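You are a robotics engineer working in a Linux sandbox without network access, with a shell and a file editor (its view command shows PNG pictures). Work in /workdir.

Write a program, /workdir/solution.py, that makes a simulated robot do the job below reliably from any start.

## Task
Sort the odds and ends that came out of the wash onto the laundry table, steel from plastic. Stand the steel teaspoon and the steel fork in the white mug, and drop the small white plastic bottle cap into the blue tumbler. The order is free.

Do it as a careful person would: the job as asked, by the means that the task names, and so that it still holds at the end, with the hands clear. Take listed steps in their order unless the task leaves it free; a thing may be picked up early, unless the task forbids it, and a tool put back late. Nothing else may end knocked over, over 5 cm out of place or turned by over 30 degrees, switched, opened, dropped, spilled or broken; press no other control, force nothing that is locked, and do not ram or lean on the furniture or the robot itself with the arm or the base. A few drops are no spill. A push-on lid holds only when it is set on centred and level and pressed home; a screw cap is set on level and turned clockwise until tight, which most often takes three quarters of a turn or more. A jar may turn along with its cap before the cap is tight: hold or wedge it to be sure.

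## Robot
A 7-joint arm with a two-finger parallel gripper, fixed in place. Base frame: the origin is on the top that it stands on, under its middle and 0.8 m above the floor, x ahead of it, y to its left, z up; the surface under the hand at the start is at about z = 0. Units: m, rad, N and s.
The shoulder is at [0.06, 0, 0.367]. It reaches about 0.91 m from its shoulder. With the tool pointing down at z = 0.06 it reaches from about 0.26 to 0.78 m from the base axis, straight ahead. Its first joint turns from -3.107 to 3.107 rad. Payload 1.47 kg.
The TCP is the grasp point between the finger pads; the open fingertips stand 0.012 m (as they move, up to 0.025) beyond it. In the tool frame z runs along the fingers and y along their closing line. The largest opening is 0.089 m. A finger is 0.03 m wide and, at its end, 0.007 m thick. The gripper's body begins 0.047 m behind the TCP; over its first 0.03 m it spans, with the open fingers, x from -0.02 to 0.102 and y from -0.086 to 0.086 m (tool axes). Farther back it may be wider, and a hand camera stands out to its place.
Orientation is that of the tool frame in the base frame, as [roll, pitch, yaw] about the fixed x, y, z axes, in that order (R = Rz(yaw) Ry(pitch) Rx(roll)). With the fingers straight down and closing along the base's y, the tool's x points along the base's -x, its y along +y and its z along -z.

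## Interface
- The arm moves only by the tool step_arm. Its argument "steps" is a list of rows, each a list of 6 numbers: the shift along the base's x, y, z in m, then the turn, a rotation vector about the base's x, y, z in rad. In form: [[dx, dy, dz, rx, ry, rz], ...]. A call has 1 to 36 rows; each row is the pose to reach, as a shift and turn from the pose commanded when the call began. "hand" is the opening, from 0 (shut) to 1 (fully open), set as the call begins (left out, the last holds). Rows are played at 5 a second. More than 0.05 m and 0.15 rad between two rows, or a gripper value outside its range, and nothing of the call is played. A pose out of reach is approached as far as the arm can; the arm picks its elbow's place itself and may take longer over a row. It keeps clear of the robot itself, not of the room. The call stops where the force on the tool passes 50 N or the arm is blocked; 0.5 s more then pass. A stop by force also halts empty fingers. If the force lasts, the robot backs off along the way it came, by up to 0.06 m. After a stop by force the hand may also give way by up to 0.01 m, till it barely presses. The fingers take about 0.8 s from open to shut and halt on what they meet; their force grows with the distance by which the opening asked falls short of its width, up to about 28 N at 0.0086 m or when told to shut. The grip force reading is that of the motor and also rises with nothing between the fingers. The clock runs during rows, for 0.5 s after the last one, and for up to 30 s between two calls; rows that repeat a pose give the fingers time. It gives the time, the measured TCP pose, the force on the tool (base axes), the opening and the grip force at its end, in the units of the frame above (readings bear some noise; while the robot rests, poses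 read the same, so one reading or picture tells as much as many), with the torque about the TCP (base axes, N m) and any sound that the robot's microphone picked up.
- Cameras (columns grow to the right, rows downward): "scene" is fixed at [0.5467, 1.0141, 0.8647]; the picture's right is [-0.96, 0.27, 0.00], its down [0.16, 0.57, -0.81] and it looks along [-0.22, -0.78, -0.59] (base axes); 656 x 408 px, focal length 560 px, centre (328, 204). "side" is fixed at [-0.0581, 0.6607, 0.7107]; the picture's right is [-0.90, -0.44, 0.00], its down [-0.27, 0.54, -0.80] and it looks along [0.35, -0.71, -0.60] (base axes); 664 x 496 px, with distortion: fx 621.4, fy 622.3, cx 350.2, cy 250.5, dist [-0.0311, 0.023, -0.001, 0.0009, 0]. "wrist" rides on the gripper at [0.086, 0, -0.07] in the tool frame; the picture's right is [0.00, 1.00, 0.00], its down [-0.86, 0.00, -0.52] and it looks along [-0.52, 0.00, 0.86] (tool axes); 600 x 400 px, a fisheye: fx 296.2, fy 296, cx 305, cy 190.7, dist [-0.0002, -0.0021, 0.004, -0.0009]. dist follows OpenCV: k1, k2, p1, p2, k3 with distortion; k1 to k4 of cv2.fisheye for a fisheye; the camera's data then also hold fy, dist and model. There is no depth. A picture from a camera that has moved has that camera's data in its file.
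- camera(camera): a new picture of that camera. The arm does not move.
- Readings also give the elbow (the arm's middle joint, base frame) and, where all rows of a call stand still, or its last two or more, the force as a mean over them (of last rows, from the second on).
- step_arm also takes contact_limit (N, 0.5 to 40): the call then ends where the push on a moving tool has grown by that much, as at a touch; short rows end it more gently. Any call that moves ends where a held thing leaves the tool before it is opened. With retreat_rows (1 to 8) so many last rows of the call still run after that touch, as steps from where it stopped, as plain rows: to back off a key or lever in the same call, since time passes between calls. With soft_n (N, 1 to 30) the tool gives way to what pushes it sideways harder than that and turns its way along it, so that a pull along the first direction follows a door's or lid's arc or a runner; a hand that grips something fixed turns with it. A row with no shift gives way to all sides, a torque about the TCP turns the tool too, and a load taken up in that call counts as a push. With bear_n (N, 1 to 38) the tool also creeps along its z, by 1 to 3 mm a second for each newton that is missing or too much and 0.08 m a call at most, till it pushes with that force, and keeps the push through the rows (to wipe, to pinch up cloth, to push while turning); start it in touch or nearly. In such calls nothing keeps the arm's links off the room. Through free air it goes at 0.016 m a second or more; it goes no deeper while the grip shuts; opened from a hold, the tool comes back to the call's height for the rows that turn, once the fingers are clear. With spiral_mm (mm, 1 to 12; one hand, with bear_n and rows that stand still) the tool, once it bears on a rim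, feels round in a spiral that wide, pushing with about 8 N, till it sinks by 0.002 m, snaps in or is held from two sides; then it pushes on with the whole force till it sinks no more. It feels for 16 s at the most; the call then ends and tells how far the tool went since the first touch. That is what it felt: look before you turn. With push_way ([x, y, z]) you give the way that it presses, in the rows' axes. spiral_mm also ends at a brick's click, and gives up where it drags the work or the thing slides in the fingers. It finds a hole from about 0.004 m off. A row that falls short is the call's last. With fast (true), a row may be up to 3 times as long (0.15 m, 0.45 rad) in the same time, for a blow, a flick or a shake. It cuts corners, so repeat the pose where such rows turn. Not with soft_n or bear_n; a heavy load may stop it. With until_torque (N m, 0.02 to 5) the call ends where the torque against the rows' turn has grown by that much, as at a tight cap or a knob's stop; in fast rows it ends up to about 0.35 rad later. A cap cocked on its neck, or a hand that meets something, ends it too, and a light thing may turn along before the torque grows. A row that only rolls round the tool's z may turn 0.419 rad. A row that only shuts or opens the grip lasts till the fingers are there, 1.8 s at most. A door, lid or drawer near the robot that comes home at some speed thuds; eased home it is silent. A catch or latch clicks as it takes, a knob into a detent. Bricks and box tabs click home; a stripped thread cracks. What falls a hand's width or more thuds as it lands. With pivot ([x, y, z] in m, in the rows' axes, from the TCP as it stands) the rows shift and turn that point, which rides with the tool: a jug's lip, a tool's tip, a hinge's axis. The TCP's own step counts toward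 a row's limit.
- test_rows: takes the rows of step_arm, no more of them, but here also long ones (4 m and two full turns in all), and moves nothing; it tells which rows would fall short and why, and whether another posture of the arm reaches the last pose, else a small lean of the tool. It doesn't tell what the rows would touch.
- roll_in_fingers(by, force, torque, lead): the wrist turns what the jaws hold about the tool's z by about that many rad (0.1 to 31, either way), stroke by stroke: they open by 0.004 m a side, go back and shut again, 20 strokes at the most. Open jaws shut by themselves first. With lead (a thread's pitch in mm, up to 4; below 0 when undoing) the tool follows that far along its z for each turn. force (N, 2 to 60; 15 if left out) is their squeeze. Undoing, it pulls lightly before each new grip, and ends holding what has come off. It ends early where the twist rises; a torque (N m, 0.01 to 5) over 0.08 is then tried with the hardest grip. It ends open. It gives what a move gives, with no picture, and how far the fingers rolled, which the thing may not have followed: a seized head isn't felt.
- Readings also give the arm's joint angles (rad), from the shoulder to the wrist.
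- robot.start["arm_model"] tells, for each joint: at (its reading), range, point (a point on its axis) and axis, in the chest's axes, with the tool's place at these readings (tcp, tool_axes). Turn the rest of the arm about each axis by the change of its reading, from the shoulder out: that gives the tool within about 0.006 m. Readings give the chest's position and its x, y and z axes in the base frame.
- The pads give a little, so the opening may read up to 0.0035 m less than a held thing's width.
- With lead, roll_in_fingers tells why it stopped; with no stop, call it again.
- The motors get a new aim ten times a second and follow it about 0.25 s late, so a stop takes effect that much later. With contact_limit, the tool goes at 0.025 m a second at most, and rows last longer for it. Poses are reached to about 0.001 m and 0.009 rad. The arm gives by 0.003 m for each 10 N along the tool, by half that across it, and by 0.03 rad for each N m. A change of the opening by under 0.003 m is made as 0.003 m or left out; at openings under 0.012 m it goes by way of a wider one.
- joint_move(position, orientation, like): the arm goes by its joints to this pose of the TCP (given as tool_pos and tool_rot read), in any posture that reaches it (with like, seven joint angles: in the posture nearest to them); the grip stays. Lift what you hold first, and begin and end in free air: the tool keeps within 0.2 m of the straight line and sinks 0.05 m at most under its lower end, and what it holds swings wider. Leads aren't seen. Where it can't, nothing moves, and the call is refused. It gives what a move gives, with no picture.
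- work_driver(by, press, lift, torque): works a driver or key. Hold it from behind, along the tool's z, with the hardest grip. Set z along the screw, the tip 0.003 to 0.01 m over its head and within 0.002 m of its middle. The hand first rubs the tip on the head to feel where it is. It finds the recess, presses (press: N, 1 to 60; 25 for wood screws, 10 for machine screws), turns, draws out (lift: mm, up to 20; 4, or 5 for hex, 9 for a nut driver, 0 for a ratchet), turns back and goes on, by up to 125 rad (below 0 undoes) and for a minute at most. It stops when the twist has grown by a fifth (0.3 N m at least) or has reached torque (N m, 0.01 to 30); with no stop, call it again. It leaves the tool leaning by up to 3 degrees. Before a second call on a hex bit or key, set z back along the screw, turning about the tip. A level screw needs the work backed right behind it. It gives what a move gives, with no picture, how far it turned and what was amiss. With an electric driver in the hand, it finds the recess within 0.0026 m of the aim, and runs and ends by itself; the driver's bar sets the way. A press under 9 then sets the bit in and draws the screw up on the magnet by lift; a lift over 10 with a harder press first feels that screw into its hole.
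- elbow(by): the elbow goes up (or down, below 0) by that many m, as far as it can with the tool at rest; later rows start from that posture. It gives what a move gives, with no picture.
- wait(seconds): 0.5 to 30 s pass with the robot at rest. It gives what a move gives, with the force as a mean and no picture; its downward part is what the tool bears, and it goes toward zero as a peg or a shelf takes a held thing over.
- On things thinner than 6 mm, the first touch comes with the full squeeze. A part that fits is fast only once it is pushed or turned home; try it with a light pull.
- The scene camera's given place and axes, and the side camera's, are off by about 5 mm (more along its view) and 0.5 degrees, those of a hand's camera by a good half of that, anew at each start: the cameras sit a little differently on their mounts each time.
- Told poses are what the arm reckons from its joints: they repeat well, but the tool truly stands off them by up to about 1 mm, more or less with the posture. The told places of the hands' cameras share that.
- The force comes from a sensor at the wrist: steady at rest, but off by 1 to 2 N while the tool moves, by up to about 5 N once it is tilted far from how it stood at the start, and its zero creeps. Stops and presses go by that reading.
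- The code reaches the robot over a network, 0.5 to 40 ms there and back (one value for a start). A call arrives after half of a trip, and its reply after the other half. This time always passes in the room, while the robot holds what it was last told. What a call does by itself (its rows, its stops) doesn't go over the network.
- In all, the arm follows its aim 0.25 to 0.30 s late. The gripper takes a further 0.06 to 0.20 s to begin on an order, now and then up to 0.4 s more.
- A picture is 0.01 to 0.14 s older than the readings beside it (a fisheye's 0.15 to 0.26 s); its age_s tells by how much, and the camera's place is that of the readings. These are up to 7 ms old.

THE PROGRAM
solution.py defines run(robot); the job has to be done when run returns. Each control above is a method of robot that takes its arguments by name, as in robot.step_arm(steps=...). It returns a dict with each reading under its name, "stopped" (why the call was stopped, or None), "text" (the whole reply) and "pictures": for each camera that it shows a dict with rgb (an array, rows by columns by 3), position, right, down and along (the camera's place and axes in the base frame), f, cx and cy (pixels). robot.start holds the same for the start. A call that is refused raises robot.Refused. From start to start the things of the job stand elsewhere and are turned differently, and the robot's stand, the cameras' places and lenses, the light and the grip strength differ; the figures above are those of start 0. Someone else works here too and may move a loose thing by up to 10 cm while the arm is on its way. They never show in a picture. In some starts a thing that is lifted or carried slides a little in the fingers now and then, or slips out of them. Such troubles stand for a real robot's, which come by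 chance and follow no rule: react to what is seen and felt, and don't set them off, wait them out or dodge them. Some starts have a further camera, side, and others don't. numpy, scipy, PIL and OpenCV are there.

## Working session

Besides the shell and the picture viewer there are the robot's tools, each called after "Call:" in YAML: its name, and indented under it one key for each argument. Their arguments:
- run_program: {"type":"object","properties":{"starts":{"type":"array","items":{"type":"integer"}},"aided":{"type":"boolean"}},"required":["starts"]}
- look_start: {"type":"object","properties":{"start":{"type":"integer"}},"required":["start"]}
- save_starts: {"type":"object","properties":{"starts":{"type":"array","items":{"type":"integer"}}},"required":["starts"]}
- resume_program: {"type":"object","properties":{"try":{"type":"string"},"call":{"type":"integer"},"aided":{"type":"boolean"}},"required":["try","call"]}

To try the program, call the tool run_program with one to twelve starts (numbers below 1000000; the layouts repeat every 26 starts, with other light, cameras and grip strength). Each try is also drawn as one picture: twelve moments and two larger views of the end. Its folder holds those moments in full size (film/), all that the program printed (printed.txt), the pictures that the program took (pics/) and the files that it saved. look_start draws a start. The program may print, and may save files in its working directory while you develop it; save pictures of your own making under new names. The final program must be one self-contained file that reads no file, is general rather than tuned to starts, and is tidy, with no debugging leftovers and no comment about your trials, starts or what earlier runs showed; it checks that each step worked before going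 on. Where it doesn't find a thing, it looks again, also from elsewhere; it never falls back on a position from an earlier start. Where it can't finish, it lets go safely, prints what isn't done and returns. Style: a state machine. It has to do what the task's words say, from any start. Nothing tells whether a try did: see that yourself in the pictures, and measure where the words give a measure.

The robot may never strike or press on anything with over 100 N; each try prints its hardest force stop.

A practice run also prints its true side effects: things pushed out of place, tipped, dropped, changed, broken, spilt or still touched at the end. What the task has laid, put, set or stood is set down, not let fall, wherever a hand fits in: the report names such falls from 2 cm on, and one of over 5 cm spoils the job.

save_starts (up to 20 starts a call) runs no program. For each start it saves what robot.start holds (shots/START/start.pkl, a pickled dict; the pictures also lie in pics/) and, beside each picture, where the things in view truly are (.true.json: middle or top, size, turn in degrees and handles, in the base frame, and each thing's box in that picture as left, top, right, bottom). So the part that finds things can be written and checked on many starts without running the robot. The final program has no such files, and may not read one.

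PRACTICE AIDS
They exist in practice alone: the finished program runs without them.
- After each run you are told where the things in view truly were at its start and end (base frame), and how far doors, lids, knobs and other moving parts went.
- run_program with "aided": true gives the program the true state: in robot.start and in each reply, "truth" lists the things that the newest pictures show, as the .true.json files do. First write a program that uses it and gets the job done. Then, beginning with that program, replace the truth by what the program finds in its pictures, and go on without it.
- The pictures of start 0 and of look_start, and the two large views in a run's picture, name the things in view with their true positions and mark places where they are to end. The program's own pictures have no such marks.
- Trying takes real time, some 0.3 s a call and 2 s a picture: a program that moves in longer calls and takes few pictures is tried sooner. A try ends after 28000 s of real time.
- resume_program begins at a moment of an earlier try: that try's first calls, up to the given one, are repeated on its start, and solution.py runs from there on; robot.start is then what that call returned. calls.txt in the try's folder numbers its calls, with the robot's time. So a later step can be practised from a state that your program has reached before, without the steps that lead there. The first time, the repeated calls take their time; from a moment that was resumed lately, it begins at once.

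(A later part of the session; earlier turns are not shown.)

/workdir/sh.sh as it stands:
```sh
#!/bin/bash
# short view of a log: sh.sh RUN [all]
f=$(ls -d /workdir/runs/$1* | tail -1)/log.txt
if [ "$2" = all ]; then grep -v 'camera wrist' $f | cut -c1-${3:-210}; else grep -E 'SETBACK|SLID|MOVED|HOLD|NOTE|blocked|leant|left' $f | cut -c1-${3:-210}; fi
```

```bash
cd /workdir; ls runs/039_start2008 runs/039_start2008/film; ./sh.sh 039_start2008 all | tail -62 | cut -c1-200
```

```text
runs/039_start2008:
calls.txt
film
film.png
log.txt
look_007.pkl
look_012.pkl
look_015.pkl
look_019.pkl
look_025.pkl
look_038.pkl
look_040.pkl
look_042.pkl
look_046.pkl
look_048.pkl
look_050.pkl
look_058.pkl
look_061.pkl
look_064.pkl
look_070.pkl
look_076.pkl
look_082.pkl
look_086.pkl
look_090.pkl
look_095.pkl
look_102.pkl
look_111.pkl
look_113.pkl
look_115.pkl
look_119.pkl
look_121.pkl
look_123.pkl
look_129.pkl
look_133.pkl
look_137.pkl
look_142.pkl
look_148.pkl
look_157.pkl
look_160.pkl
look_163.pkl
look_168.pkl
look_175.pkl
look_182.pkl
look_185.pkl
look_188.pkl
look_195.pkl
look_200.pkl
look_212.pkl
look_215.pkl
look_218.pkl
look_222.pkl
look_230.pkl
look_235.pkl
look_239.pkl
look_243.pkl
look_247.pkl
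look_254.pkl
look_259.pkl
look_262.pkl
look_265.pkl
look_269.pkl
look_275.pkl
look_284.pkl
look_289.pkl
look_292.pkl
look_294.pkl
look_301.pkl
look_304.pkl
look_311.pkl
look_318.pkl
look_324.pkl
look_331.pkl
look_334.pkl
look_336.pkl
look_339.pkl
look_341.pkl
look_344.pkl
look_347.pkl
look_349.pkl
look_352.pkl
look_355.pkl
look_358.pkl
look_361.pkl
look_363.pkl
look_366.pkl
look_368.pkl
look_371.pkl
look_374.pkl
look_376.pkl
look_379.pkl
look_382.pkl
look_385.pkl
look_388.pkl
look_391.pkl
look_394.pkl
look_398.pkl
look_400.pkl
pics
printed.txt
solution.py

runs/039_start2008/film:
00_0s.png
01_35s.png
02_69s.png
03_106s.png
04_150s.png
05_198s.png
06_246s.png
07_343s.png
08_475s.png
09_548s.png
10_582s.png
11_627s.png
  349 camera scene cl= t=557.9 p=[ 0.4755 -0.2507  0.2327] f=[-1.2  0.   0.1] m=[ 0.   -0.2   0.07] w=0.0 g=22.6   
   OBS tumb 0.92 e=2 d=2.2 | mug 0.97 e=3 d=0.3 ears1 | *teas 0.74 e=26 d=70.6 dy=36 0.9s [ 2.3 -0.5  3.5 -1.9  3.3  2.4] wall 0.446 -90.0 tray 0.012 0.192
  350 joint_move  cl= t=560.5 p=[ 0.2465 -0.2527  0.1788] f=[-1.4  0.1  0.1] m=[-0.02 -0.19 -0.05] w=0.0 g=23.0 dq=0.02  
   OBS tumb 0.92 e=2 d=2.2 | mug 0.97 e=3 d=0.3 ears1 | *teas 0.75 e=7 d=68.5 dy=37 0.6s [ 2.3 -0.5  3.5 -1.9  3.3  2.4] wall 0.446 -90.0 tray 0.012 0.192
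STATE aim teaspoon [1020s]
  353 joint_move  cl= t=564.1 p=[ 0.321  -0.3305  0.237 ] f=[-1.   0.3 -0.3] m=[-0.05 -0.19  0.07] w=0.0 g=23.0 dq=0.10  
   OBS tumb 0.92 e=2 d=2.2 | *mug 0.97 e=3 d=0.3 ears1 | teas 0.75 e=7 d=68.5 dy=37 0.5s [ 2.3 -0.5  3.5 -1.9  3.3  2.4] wall 0.446 -90.0 tray 0.012 0.193
   NOTE standing fork 0.51 lean 36 true lean 35 z 0.081 d=[ 0.7124 -1.717   0.2648]
   NOTE standing spoon 0.14 lean 33 true lean 86 z 0.007 d=[-112.9048 -201.9935   53.3442]
STATE inspect teaspoon [1028s]
  356 joint_move  cl= t=568.4 p=[ 0.462  -0.1767  0.1547] f=[-1.1  0.   0.1] m=[-0.02 -0.19  0.07] w=0.0 g=22.6 dq=0.03  
   OBS tumb 0.92 e=2 d=2.2 | mug 0.97 e=3 d=0.3 ears1 1.4s [ 2.3 -0.5  3.5 -1.9  3.3  2.4] wall 0.446 -90.0 tray 0.013 0.193
SETBACK teaspoon inspect the teaspoon is not where it was
STATE recover teaspoon [1036s]
STATE choose teaspoon [1036s]
STATE search teaspoon [1036s]
  359 joint_move  cl= t=572.8 p=[ 0.4622 -0.1764  0.2349] f=[-1.3  0.1  0.1] m=[-0.01 -0.22  0.08] w=0.0 g=23.2 dq=0.02  
   OBS *tumb 0.92 e=2 d=2.1 | mug 0.97 e=3 d=0.3 ears1 1.1s [ 2.3 -0.5  3.5 -1.9  3.3  2.4] wall 0.446 -90.0 tray 0.015 0.193
  363 camera scene cl= t=575.9 p=[ 0.4621 -0.1765  0.2348] f=[-1.2  0.1  0. ] m=[-0.02 -0.19  0.08] w=0.0 g=23.0   
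   OBS tumb 0.92 e=2 d=2.1 | mug 0.97 e=3 d=0.3 ears1 | *teas 0.75 e=26 d=70.2 dy=36 0.9s [ 2.3 -0.5  3.5 -1.9  3.3  2.4] wall 0.446 -90.0 tray 0.015 0.193
  364 joint_move  cl= t=578.5 p=[ 0.3163 -0.0591  0.2327] f=[-0.8  0.  -0.3] m=[ 0.   -0.11  0.04] w=0.0 g=22.6 dq=0.02  
   OBS *tumb 0.97 e=3 d=2.0 | *mug 0.97 e=3 d=0.2 ears1 1.5s [ 2.4 -0.5  3.5 -1.8  3.2  2.4] wall 0.446 -90.0 tray 0.015 0.193
  368 camera scene cl= t=582.0 p=[ 0.3167 -0.0595  0.2328] f=[-0.9 -0.1 -0.2] m=[ 0.   -0.14  0.03] w=0.0 g=23.1   
   OBS tumb 0.97 e=3 d=2.0 | mug 0.97 e=3 d=0.2 ears1 | *teas 0.74 e=26 d=70.2 dy=36 0.9s [ 2.4 -0.5  3.5 -1.8  3.2  2.4] wall 0.446 -90.0 tray 0.015 0.193
  369 joint_move  cl= t=585.0 p=[ 0.1733 -0.3169  0.2333] f=[-1.2  0.4  0. ] m=[-0.06 -0.18  0.04] w=0.0 g=23.4 dq=0.03  
   OBS *tumb 0.97 e=3 d=1.8 | mug 0.97 e=3 d=0.2 ears1 | teas 0.74 e=26 d=70.2 dy=36 0.6s [ 2.4 -0.5  3.6 -1.8  3.1  2.4] wall 0.446 -90.0 tray 0.012 0.194
  372 joint_move  cl= t=588.9 p=[ 0.4338 -0.2696  0.2371] f=[-1.2  0.2 -0.1] m=[-0.04 -0.2   0.06] w=0.0 g=23.2 dq=0.21  
   OBS tumb 0.97 e=3 d=1.8 | mug 0.97 e=3 d=0.2 ears1 1.3s [ 2.4 -0.5  3.6 -1.8  3.1  2.4] wall 0.446 -90.0 tray 0.012 0.194
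  376 camera scene cl= t=592.2 p=[ 0.4339 -0.2694  0.2372] f=[-1.3  0.1 -0.2] m=[-0.02 -0.21  0.05] w=0.0 g=22.7   
   OBS tumb 0.97 e=3 d=1.8 | mug 0.97 e=3 d=0.2 ears1 | *teas 0.75 e=26 d=70.3 dy=36 0.9s [ 2.4 -0.5  3.6 -1.8  3.1  2.4] wall 0.446 -90.0 tray 0.012 0.194
  377 joint_move  cl= t=595.9 p=[ 0.2486 -0.251   0.1792] f=[-1.   0.1 -0.3] m=[ 0.   -0.12 -0.03] w=0.0 g=22.9 dq=0.02  
   OBS tumb 0.97 e=3 d=1.8 | mug 0.97 e=3 d=0.2 ears1 | *teas 0.74 e=7 d=69.1 dy=36 0.6s [ 2.4 -0.5  3.6 -1.8  3.1  2.4] wall 0.446 -90.0 tray 0.012 0.193
STATE aim teaspoon [1087s]
  380 joint_move  cl= t=599.4 p=[ 0.3322 -0.2946  0.2251] f=[-1.1  0.1 -0.2] m=[-0.04 -0.17  0.1 ] w=0.0 g=22.6 dq=0.12  
   OBS *tumb 0.97 e=3 d=1.6 | *mug 0.97 e=3 d=0.4 ears1 | teas 0.74 e=7 d=69.1 dy=36 0.5s [ 2.4 -0.5  3.5 -1.8  3.1  2.4] wall 0.446 -90.0 tray 0.012 0.193
   NOTE standing fork 0.52 lean 37 true lean 35 z 0.081 d=[ 0.7822 -3.044  -1.3715]
   NOTE standing spoon 0.11 lean 24 true lean 86 z 0.007 d=[-102.2358 -228.368    58.3354]
STATE inspect teaspoon [1095s]
  383 joint_move  cl= t=603.7 p=[ 0.4083 -0.1769  0.1551] f=[-1.2  0.1 -0.2] m=[-0.03 -0.21  0.07] w=0.0 g=22.7 dq=0.08  
   OBS tumb 0.97 e=3 d=1.6 | *mug 0.97 e=3 d=0.3 ears1 1.4s [ 2.4 -0.5  3.5 -1.7  3.1  2.4] wall 0.446 -90.0 tray 0.012 0.193
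SETBACK teaspoon inspect the teaspoon is not where it was
STATE recover teaspoon [1103s]
STATE choose teaspoon [1103s]
STATE search teaspoon [1103s]
  386 joint_move  cl= t=608.6 p=[ 0.4898 -0.2242  0.2352] f=[-1.3 -0.3  0. ] m=[ 0.04 -0.19  0.  ] w=0.0 g=22.6 dq=0.01  
   OBS tumb 0.97 e=3 d=1.6 | *mug 0.97 e=3 d=0.3 ears1 | *teas 0.74 e=14 d=252.9 dy=123 1.1s [ 2.4 -0.5  3.5 -1.7  3.1  2.4] wall 0.446 -90.0 tray 0.014 0.193
STATE aim teaspoon [1112s]
  389 joint_move  cl= t=612.8 p=[ 0.3314 -0.3273  0.2356] f=[-1.3 -0.1  0. ] m=[ 0.   -0.18  0.08] w=0.0 g=22.8 dq=0.08  
   OBS *tumb 0.97 e=3 d=1.9 | *mug 0.97 e=3 d=0.3 ears1 | teas 0.74 e=14 d=252.9 dy=123 0.5s [ 2.4 -0.4  3.6 -1.6  3.   2.4] wall 0.446 -90.0 tray 0.013 0.193
   NOTE standing fork 0.47 lean 35 true lean 35 z 0.081 d=[ 0.3735 -1.382   0.4769]
   NOTE standing spoon 0.11 lean 24 true lean 86 z 0.007 d=[ -94.0471 -229.259    58.2453]
STATE inspect teaspoon [1121s]
  392 joint_move  cl= t=618.0 p=[ 0.6214 -0.2347  0.1563] f=[-1.1  0.   0. ] m=[-0.01 -0.19  0.08] w=0.0 g=22.3 dq=0.03  
   OBS tumb 0.97 e=3 d=1.9 | mug 0.97 e=3 d=0.3 ears1 1.4s [ 2.4 -0.4  3.6 -1.6  3.   2.4] wall 0.446 -90.0 tray 0.013 0.193
SETBACK teaspoon inspect the teaspoon is not where it was
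STATE recover teaspoon [1131s]
STATE choose teaspoon [1131s]
STATE review teaspoon [1131s]
  395 joint_move  cl= t=622.1 p=[ 0.467  -0.2022  0.3028] f=[-1.  -0.2  0.2] m=[ 0.02 -0.15  0.06] w=0.0 g=22.6 dq=0.03  
  396 joint_move  cl= t=624.3 p=[ 0.2872 -0.1495  0.3228] f=[-1.2 -0.2 -0.1] m=[ 0.02 -0.19  0.07] w=0.0 g=22.7 dq=0.00  
   OBS *tumb 0.97 e=3 d=1.9 | *mug 0.97 e=3 d=0.2 ears1 1.1s [ 2.4 -0.4  3.6 -1.6  3.   2.4] wall 0.446 -90.0 tray 0.012 0.192
   OBS *tumb 0.97 e=3 d=2.0 | *mug 0.97 e=3 d=0.2 ears1 3.2s [ 2.5 -0.5  3.6 -1.6  3.   2.4] wall 0.446 -90.0 tray 0.012 0.192
```

```bash
cd /workdir && cat src/b_room.py src/c_things.py
```

```text
# ---------------------------------------------------------------- the room, and ways through it

def box_gap(P, low, high):
    """Signed distance of points from an axis-parallel box."""
    d = np.maximum(np.asarray(low) - P, P - np.asarray(high))
    return np.linalg.norm(np.maximum(d, 0), axis=-1) + np.minimum(d.max(-1), 0)


def post_gap(P, xy, radius, top, bore=None):
    """Signed distance of points from an upright cylinder on the table, or with a bore from a tube."""
    r = np.hypot(P[..., 0] - xy[0], P[..., 1] - xy[1])
    out, over = r - radius if bore is None else np.maximum(r - radius, bore - r), P[..., 2] - top
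    return np.hypot(np.maximum(out, 0), np.maximum(over, 0)) + np.minimum(np.maximum(out, over), 0)


def rod_gap(P, a, b, radius):
    along = np.clip((P - a) @ (b - a) / ((b - a) @ (b - a)), 0, 1)
    return np.linalg.norm(P - a - along[..., None] * (b - a), axis=-1) - radius


def stand_gap(P):
    """Distance from the robot's own stand: plate, foot, column and camera pole."""
    return np.minimum.reduce([
        box_gap(P, *PLATE), post_gap(P, (0, 0), 0.1, 0.1), post_gap(P, (0.06, 0), 0.064, 0.115),
        post_gap(P, (0.06, 0), 0.052, 0.42), post_gap(P, (-0.1, 0.17), 0.035, 0.9),
        np.linalg.norm(P - (-0.06, 0.17, 0.74), axis=-1) - 0.1])


class Room:
    """What is known of the table and of the things on it. Table axes: u along the wall, v toward it."""

    def __init__(self, wall_angle, wall_distance):
        self.set_wall(wall_angle, wall_distance)
        self.tray = None
        self.things = {}
        self.standing = {}        # the utensils in the mug, from its middle
        self.wood = np.zeros((2 * GRID_REACH,) * 2, bool)     # where bare table has been seen, over the base's x and y

    def set_wall(self, angle, distance):
        self.angle, self.wall = angle, distance
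        self.axes = np.array([heading(angle + np.pi / 2), heading(angle), UP])

    @property
    def in_mug(self):
        mug = self.things.get("mug")
        return [utensil.shifted(mug.grip_spot) for utensil in self.standing.values()] if mug else []

    def to_base(self, u, v, z=0.0):
        return np.stack(np.broadcast_arrays(u, v, z), -1) @ self.axes

    def on_table(self, P, margin=0.0):
        """Whether points lie over the open table top, by this margin."""
        Q = P @ self.axes.T
        ok = ((Q[..., 1] < self.wall - margin) & (Q[..., 1] > self.wall - TABLE_DEPTH + margin)
              & (Q[..., 0] > TABLE_SPAN[0]) & (Q[..., 0] < TABLE_SPAN[1])
              & (np.hypot(P[..., 0], P[..., 1]) > FOOT_RADIUS + margin))
        if self.tray is not None:
            ok &= box_gap(Q * (1, 1, 0), *self.tray) > margin
        return ok

    def wood_gap(self, P):
        """How far points lie, seen from above, inside the open wooden part of the table."""
        cells = (P[..., :2] / GRID_CELL + GRID_REACH).round().astype(int).clip(0, 2 * GRID_REACH - 1)
        return self.wood_depth[cells[..., 0], cells[..., 1]]

    def add_wood(self, shows_wood):
        """Widens the known wooden part by the table points for which shows_wood holds."""
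        P = np.stack(np.mgrid[-GRID_REACH:GRID_REACH, -GRID_REACH:GRID_REACH, :1], -1)[:, :, 0] * GRID_CELL
        self.wood |= shows_wood(P)
        for thing in self.things.values():
            self.wood |= thing.gap(P) < 0.01
        wood = cv2.morphologyEx(self.wood.astype(np.uint8), cv2.MORPH_CLOSE, np.ones((5, 5))) > 0
        wood &= self.on_table(P) & (box_gap(P + PLATE[0][2] * UP, *PLATE) > 0)
        self.wood_depth = (distance_transform_edt(wood) - distance_transform_edt(~wood)) * GRID_CELL

    def landing_gap(self, P, skip=()):
        """How far points lie, seen from above, from places where a falling thing would do harm or be lost."""
        vessels = [self.things[name] for name in VESSELS if name in self.things and name not in skip]
        return np.minimum.reduce([self.wood_gap(P)] + [vessel.gap(P * (1, 1, 0)) for vessel in vessels])

    def furniture_gap(self, P):
        Q = P @ self.axes.T
        gaps = [self.wall - Q[..., 1], box_gap(Q, (-2, self.wall - 0.025, 0.325), (2, 2, 0.36)),
                box_gap(Q, (TABLE_SPAN[1], -0.3, -1), (2, 2, 0.2))]
        return np.minimum.reduce(gaps if self.tray is None else gaps + [box_gap(Q, *self.tray)])

    def things_gap(self, P, skip=()):
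        """Distance from the loose things. One that is to be entered is named in skip with "in " before it."""
        gap = np.full(P.shape[:-1], 1.0)
        for name, thing in self.things.items():
            if name not in skip:
                gap = np.minimum(gap, thing.gap(P, hollow="in " + name in skip))
        for utensil in self.in_mug:
            gap = np.minimum(gap, utensil.handle_gap(P) - (0 if "in mug" in skip else 0.015))
        return gap

    def gap(self, P, skip=()):
        return np.minimum.reduce([self.furniture_gap(P), stand_gap(P), self.things_gap(P, skip)])


class Planner:
    """Finds postures and joint paths that keep clear of the room and of the robot itself."""

    def __init__(self, arm, room):
        self.arm, self.room, self.random = arm, room, np.random.default_rng(0)
        self.whim = 0.0           # how much chance has a say, so that a new try differs from a failed one

    def hand_gap(self, T, opening, load=None, skip=(), berth=0.0):
        """Room to spare round the hand at the tool poses T. load: the balls of what it holds, given this berth."""
        balls = hand_balls(opening)
        P, radius, body = apply(T, balls[:, :3]), balls[:, 3], balls[:, 3] > 0.01
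        gap = np.minimum.reduce([
            self.room.furniture_gap(P) - np.where(body, 0.010, 0.004), stand_gap(P) - STAND_MARGIN,
            self.room.things_gap(P, skip) - np.where(body, 0.008, 0.003), P[..., 2] - np.where(body, 0.006, -0.03)])
        gap = (gap - radius).min(-1)
        if load is not None:
            gap = np.minimum(gap, (self.room.gap(apply(T, load[:, :3]), skip) - load[:, 3] - berth).min(-1))
        return gap

    def link_gap(self, F, opening):
        """Room to spare round the arm's links, and between them and the hand."""
        P, radius, link = self.arm.link_balls(F), LINK_BALLS[:, 4], LINK_BALLS[:, 0]
        room = np.minimum.reduce([self.room.furniture_gap(P), self.room.things_gap(P), P[..., 2]])
        room -= np.where(link >= 5, 0.015, 0.035)
        room[:, link >= 2] = np.minimum(room[:, link >= 2], stand_gap(P[:, link >= 2]) - STAND_MARGIN)
        hand = hand_balls(opening)
        hand = hand[hand[:, 3] > 0.0075]
        far = np.concatenate([P[:, link >= 4], apply(F[:, 6] @ self.arm.tool, hand[:, :3])], 1)
        far_radius = np.r_[radius[link >= 4], hand[:, 3]]
        near = link <= 2
        between = np.linalg.norm(far[:, :, None] - P[:, None, near], axis=-1) - far_radius[:, None] - radius[near]
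        wrist = (link == 3) | (link == 4)
        folded = (np.linalg.norm(far[:, -len(hand):, None] - P[:, None, wrist], axis=-1)
                  - hand[:, 3, None] - radius[wrist])
        return np.minimum.reduce([(room - radius).min(1), between.min((1, 2)) - 0.005, folded.min((1, 2)) - 0.005])

    def travel_gaps(self, q, opening, load, landing):
        """Each kind of room to spare that a posture on the way must have: (postures, kinds)."""
        F = self.arm.frames(q)
        T = F[:, 6] @ self.arm.tool
        gaps = [self.link_gap(F, opening), self.hand_gap(T, opening, load, berth=0.012),
                lowest(T, opening, load) - TRAVEL_HEIGHT,
                (self.arm.link_balls(F)[..., 2] - LINK_BALLS[:, 4]).min(1) - TRAVEL_HEIGHT]
        if load is not None:
            middle = apply(T, load[:, :3]).mean(1)
            gaps += [0.32 - middle[:, 2], middle @ self.room.axes[1] - self.room.wall + TABLE_DEPTH - 0.05]
            if landing:
                gaps += [0.3 * (0.23 - middle[:, 2]), 0.3 * (landing(middle) - 0.06)]
        return np.stack(gaps, 1)

    def seeds(self, goals):
        """A random posture with the elbow up, turned toward each goal."""
        n, wrist = len(goals), goals[:, :3, 3] - 0.25 * goals[:, :3, 2] - self.arm.shoulder
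        spread = self.random.uniform(-1, 1, (n, 7))
        q = np.array([0, 0.2, 0, 2.3, 0, 0.7, 0]) + spread * (0.7, 0.6, 0.9, 0.5, 2.8, 1.0, 0)
        q[:, 4] *= self.random.choice([0.3, 1.0], n)
        q[:, 0] += np.arctan2(wrist[:, 1], wrist[:, 0]) - 0.7 * q[:, 2]
        R = np.swapaxes(self.arm.tool_pose(q)[:, :3, :3], 1, 2) @ goals[:, :3, :3]
        q[:, 6] = np.arctan2(R[:, 1, 0] - R[:, 0, 1], R[:, 0, 0] + R[:, 1, 1])
        return q

    def options(self, lines, costs, near, opening, load=None, skip=(), tries=16, batch=60):
        """Ways to run one of these lines, each a row of tool poses from free air to the work; cheap ones first.

        Yields the index of the line, the postures along it and its cost."""
        if not len(lines):
            return
        lines = np.asarray(lines)
        spare = self.hand_gap(lines, opening, load, skip).min(1)
        costs = 60 * np.maximum(0, 0.012 - spare) + costs + self.whim * self.random.random(len(lines))
        clear = [i for i in np.argsort(costs) if spare[i] > 0]
        for first in range(0, min(len(clear), 8 * batch), batch):
            index = np.repeat(clear[first:first + batch], tries)
            seeds = self.seeds(lines[index, -1])
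            seeds[::tries] = near
            path, ok, spare = self.follow(lines[index], seeds, opening)
            index, path, spare = index[ok], path[ok], spare[ok]
            slack = np.minimum(path - self.arm.low, self.arm.high - path).min((1, 2), initial=1)
            cost = (costs[index] + 25 * np.maximum(0, 0.03 - spare) + 2 * np.maximum(0, 0.25 - slack)
                    + (0.12 if load is None else 0.25) * np.linalg.norm(path[:, 0] - near, axis=1)
                    + 0.4 * np.abs(path[:, 0] - path[:, -1]).max(1) + np.abs(path[:, -1, [2, 4]]) @ (0.15, 0.08))
            order = np.argsort(cost)
            for i in order[np.sort(np.unique(index[order], return_index=True)[1])]:
                yield index[i], path[i], cost[i]

    def follow(self, lines, seeds, opening):
        """The postures along each line, solved from its end backward; which lines work; their links' spare room."""
        path = np.repeat(seeds[:, None], lines.shape[1] + 1, 1)
        ok, spare = np.ones(len(lines), bool), np.ones(len(lines))
        for step in reversed(range(lines.shape[1])):
            if ok.any():
                last = step == lines.shape[1] - 1
                q, fits = self.arm.solve(lines[ok, step], path[ok, step + 1], 40 if last else 8)
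                path[ok, step] = q
                spare[ok] = np.minimum(spare[ok], self.link_gap(self.arm.frames(q), opening))
                ok[ok] = fits & (spare[ok] > 0) & (last | (np.abs(q - path[ok, step + 1]).max(1) < 0.45))
        return path[:, :-1], ok, spare

    def route(self, a, b, opening, load=None, landing=None, rounds=60):
        """Postures that lead from a to b, over the loose things, or None. Two trees grow toward each other.

        With landing, a measure like Room.landing_gap, the load keeps low and over the open table."""
        ends = np.array([a, b])
        tight = self.travel_gaps(ends, opening, load, landing)

        def advance(start, goal):
            """The share of each straight joint path that is free."""
            count = (np.abs(goal - start).max(1) / 0.04).astype(int) + 1
            which = np.repeat(np.arange(len(count)), count)
            share = np.concatenate([np.arange(1, n + 1) / n for n in count])
            q = start[which] + share[:, None] * (goal - start)[which]
            # An end that lies in a tight place may be left, with more room step by step.
            need = (tight + 0.03 * np.linalg.norm(q[:, None] - ends, axis=-1, keepdims=True)).min(1)
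            blocked = (self.travel_gaps(q, opening, load, landing) < np.minimum(0, need) - 0.002).any(1)
            free = np.ones(len(count))
            np.minimum.at(free, which[blocked], share[blocked] - 1 / count[which[blocked]])
            return free

        def nearest(tree, q):
            return np.linalg.norm((q[:, None] - [branch[-1] for branch in tree]) * JOINT_WEIGHT, axis=-1).argmin(1)

        def shorten(path):
            """The cheapest chain of free straight pieces through points of the path."""
            q = np.vstack([np.linspace(p, n, 3, endpoint=False) for p, n in zip(path, path[1:])] + [path[-1]])
            i, j = np.triu_indices(len(q), 1)
            length = np.zeros((len(q), len(q)))
            length[i, j] = ((np.linalg.norm((q[i] - q[j]) * JOINT_WEIGHT, axis=1) + 0.3)
                            * ((j == i + 1) | (advance(q[i], q[j]) == 1)))
            before, chain = dijkstra(length, indices=0, return_predecessors=True)[1], [len(q) - 1]
            while before[chain[0]] > 0:
                chain.insert(0, before[chain[0]])
            return q[chain]

        if advance(ends[:1], ends[1:])[0] == 1:
            return ends[1:]
        trees = [[[a]], [[b]]]
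        for attempt in range(rounds):
            own, other = trees[attempt % 2], trees[1 - attempt % 2]
            aim = a + self.random.uniform(0, 1, (16, 1)) * (b - a)
            aim += self.random.normal(0, 0.3 + 0.02 * attempt, (16, 7))
            roots = [own[i] for i in nearest(own, aim)]
            start = np.array([root[-1] for root in roots])
            aim = np.clip(start + unit(aim - start) * 0.8, self.arm.low, self.arm.high)
            new = [root + [p + 0.8 * share * (n - p)]
                   for root, p, n, share in zip(roots, start, aim, advance(start, aim)) if share > 0.15]
            if not new:
                continue
            own += new
            tips = np.array([branch[-1] for branch in new])
            partners = [other[i] for i in nearest(other, tips)]
            shares = advance(tips, np.array([branch[-1] for branch in partners]))
            paths = [np.array(mine + theirs[::-1]) for mine, theirs, share in zip(new, partners, shares) if share == 1]
            if paths:
                path = min(paths, key=lambda p: np.linalg.norm(np.diff(p, axis=0) * JOINT_WEIGHT, axis=1).sum())
                return shorten(path[::-1] if attempt % 2 else path)
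        return None
# ---------------------------------------------------------------- the things

@dataclass(frozen=True)
class Round:
    """A mug, tumbler or cap. at: its middle over the table; lying: None, or the way from its foot to its mouth."""
    colour: str
    foot: float
    rim: float
    height: float
    at: tuple = (0.0, 0.0)
    lying: float = None
    ears: tuple = ()          # the ways in which a handle may stand out
    score: float = 0.0
    error: float = 0.0        # how far off its place may be
    sightings: tuple = ()

    @property
    def is_vessel(self):
        return self.height > 0.05

    def axis_ends(self, at, lying):
        at = np.concatenate([at, np.zeros_like(at[..., :1])], -1)
        if lying is None:
            return at, at + self.height * UP
        half = heading(lying) * self.height / 2
        return at - half + self.foot * UP, at + half + self.rim * UP

    def rings(self, at, lying, count=24):
        """Points round the foot and the rim, for many places at once."""
        foot, mouth = self.axis_ends(at, lying)
        first = heading(np.zeros(len(at)) if lying is None else lying + np.pi / 2)
        second = np.cross(unit(mouth - foot), first)
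        angle = np.linspace(0, 2 * np.pi, count, endpoint=False)[:, None]
        ring = first[:, None] * np.cos(angle) + second[:, None] * np.sin(angle)
        return np.concatenate([foot[:, None] + self.foot * ring, mouth[:, None] + self.rim * ring], 1)

    def points(self):
        return self.rings(np.array([self.at]), None if self.lying is None else np.array([self.lying]))[0]

    @property
    def middle(self):
        return self.points().mean(0)

    @property
    def grip_spot(self):
        return np.r_[self.at, 0]

    @property
    def landmark(self):
        """The point of it that a view pins down best."""
        return np.r_[self.at, 0.8 * self.height if self.lying is None else self.rim]

    def moved(self, grip_spot, angle):
        return replace(self, at=tuple(grip_spot[:2]))

    def gap(self, P, hollow=False):
        if self.lying is not None:
            return rod_gap(P, *self.axis_ends(np.array(self.at), self.lying), self.rim)
        gap = post_gap(P, self.at, self.rim, self.height, self.rim - 0.004 if hollow else None)
        if len(self.ears):
            ears = self.at + 0.057 * heading(np.array(self.ears))[:, :2]
            gap = np.minimum(gap, post_gap(P[..., None, :], ears.T, 0.014, self.height - 0.008).min(-1))
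        return gap


@dataclass(frozen=True)
class Utensil:
    """A flat fork or spoon. at: its middle; yaw: the way from its handle to its head."""
    length: float
    handle: tuple             # its length, its width at the end and at the neck
    tines: bool
    at: tuple = (0.0, 0.0)
    yaw: float = 0.0
    score: float = 0.0
    error: float = 0.0
    sightings: tuple = ()
    is_vessel = False

    def width(self, from_end):
        return np.interp(from_end, [0, self.handle[0]], self.handle[1:])

    def covers(self, along, across):
        """Whether the points, given from its middle, lie on it."""
        s, across = along + self.length / 2, np.abs(across)
        head = (s - self.handle[0]) / (self.length - self.handle[0])
        if self.tines:
            on_tine = (across - 0.002) % 0.007 < 0.003
            on_head = (head >= 0) & (head <= 1) & (across < 0.012) & ((head < 0.39) | on_tine)
        else:
            on_head = np.hypot(2 * head - 1, across / 0.0125) < 1
        return on_head | ((s > 0) & (head < 0.05) & (across < self.width(s) / 2))

    def spot(self, from_end):
        """The point on its middle line this far from the handle's end."""
        return np.r_[self.at, 0.002] + np.multiply.outer(np.asarray(from_end) - self.length / 2, heading(self.yaw))

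    @property
    def grip_spot(self):
        return self.spot(0.01)

    def turned(self, angle, from_end):
        """The same utensil, turned about this spot."""
        at = self.spot(from_end) + (self.length / 2 - from_end) * heading(self.yaw + angle)
        return replace(self, at=tuple(at[:2]), yaw=self.yaw + angle)

    def moved(self, grip_spot, angle):
        return replace(self, at=tuple((self.middle + grip_spot - self.grip_spot)[:2])).turned(angle, 0.01)

    def points(self):
        side = heading(self.yaw + np.pi / 2) * 0.012
        line = self.spot(np.linspace(0, self.length, 6))
        return np.vstack([line - side, line + side])

    @property
    def middle(self):
        return self.spot(self.length / 2)

    landmark = middle

    def gap(self, P, hollow=False):
        ends = self.spot([0.005, self.handle[0], self.handle[0] + 0.008, self.length - 0.008]) - 0.006 * UP
        return np.minimum(rod_gap(P, *ends[:2], 0.009), rod_gap(P, *ends[2:], 0.014))


@dataclass(frozen=True)
class Standing:
    """A utensil that stands in the mug, from the tip of its head to the end of its handle."""
    foot: np.ndarray
    top: np.ndarray

    def shifted(self, by):
        return Standing(self.foot + by, self.top + by)

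    def at_height(self, z):
        return self.foot + (self.top - self.foot) * (z - self.foot[2]) / (self.top - self.foot)[2]

    def points(self):
        return (np.array([self.foot, self.top])[:, None] + 0.01 * heading(np.arange(4) * np.pi / 2)).reshape(-1, 3)

    def handle_gap(self, P):
        """Distance from the part that stands out of the mug."""
        return rod_gap(P, self.at_height(0.08), self.top, 0.007)

    def gap(self, P):
        along, length = unit(self.top - self.foot), np.linalg.norm(self.top - self.foot)
        across = unit(np.cross(UP, along) + 1e-9)
        Q = (P - self.foot) @ np.array([along, across, np.cross(along, across)]).T
        return np.minimum(box_gap(Q, (0, -0.012, -0.002), (0.3 * length, 0.012, 0.002)),
                          box_gap(Q, (0, -0.005, -0.002), (length, 0.005, 0.002)))


def has_moved(old, new):
    apart = np.linalg.norm(new.points()[:, None] - old.points(), axis=-1)
    turned = apart.diagonal() if isinstance(old, Utensil) else apart.min(1)
    return max(np.linalg.norm(new.middle - old.middle), turned.mean()) > old.error + new.error + 0.003


def merged(old, new):
    """What is known of a thing after a new look at it."""
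    if old is None or has_moved(old, new):
        return new
    best = replace(new if new.error < 1.3 * old.error else old, sightings=old.sightings + new.sightings)
    if isinstance(best, Round):
        return replace(best, ears=tuple(way for way in new.ears if way in old.ears) or new.ears)
    return best


SHAPES = {
    "tumbler": Round("blue", 0.028, 0.0375, 0.105),
    "mug": Round("white", 0.039, 0.041, 0.085),
    "cap": Round("white", 0.017, 0.017, 0.016),
    "fork": Utensil(0.185, (0.1285, 0.017, 0.006), True),
    "teaspoon": Utensil(0.13, (0.09, 0.012, 0.0045), False),
}
```

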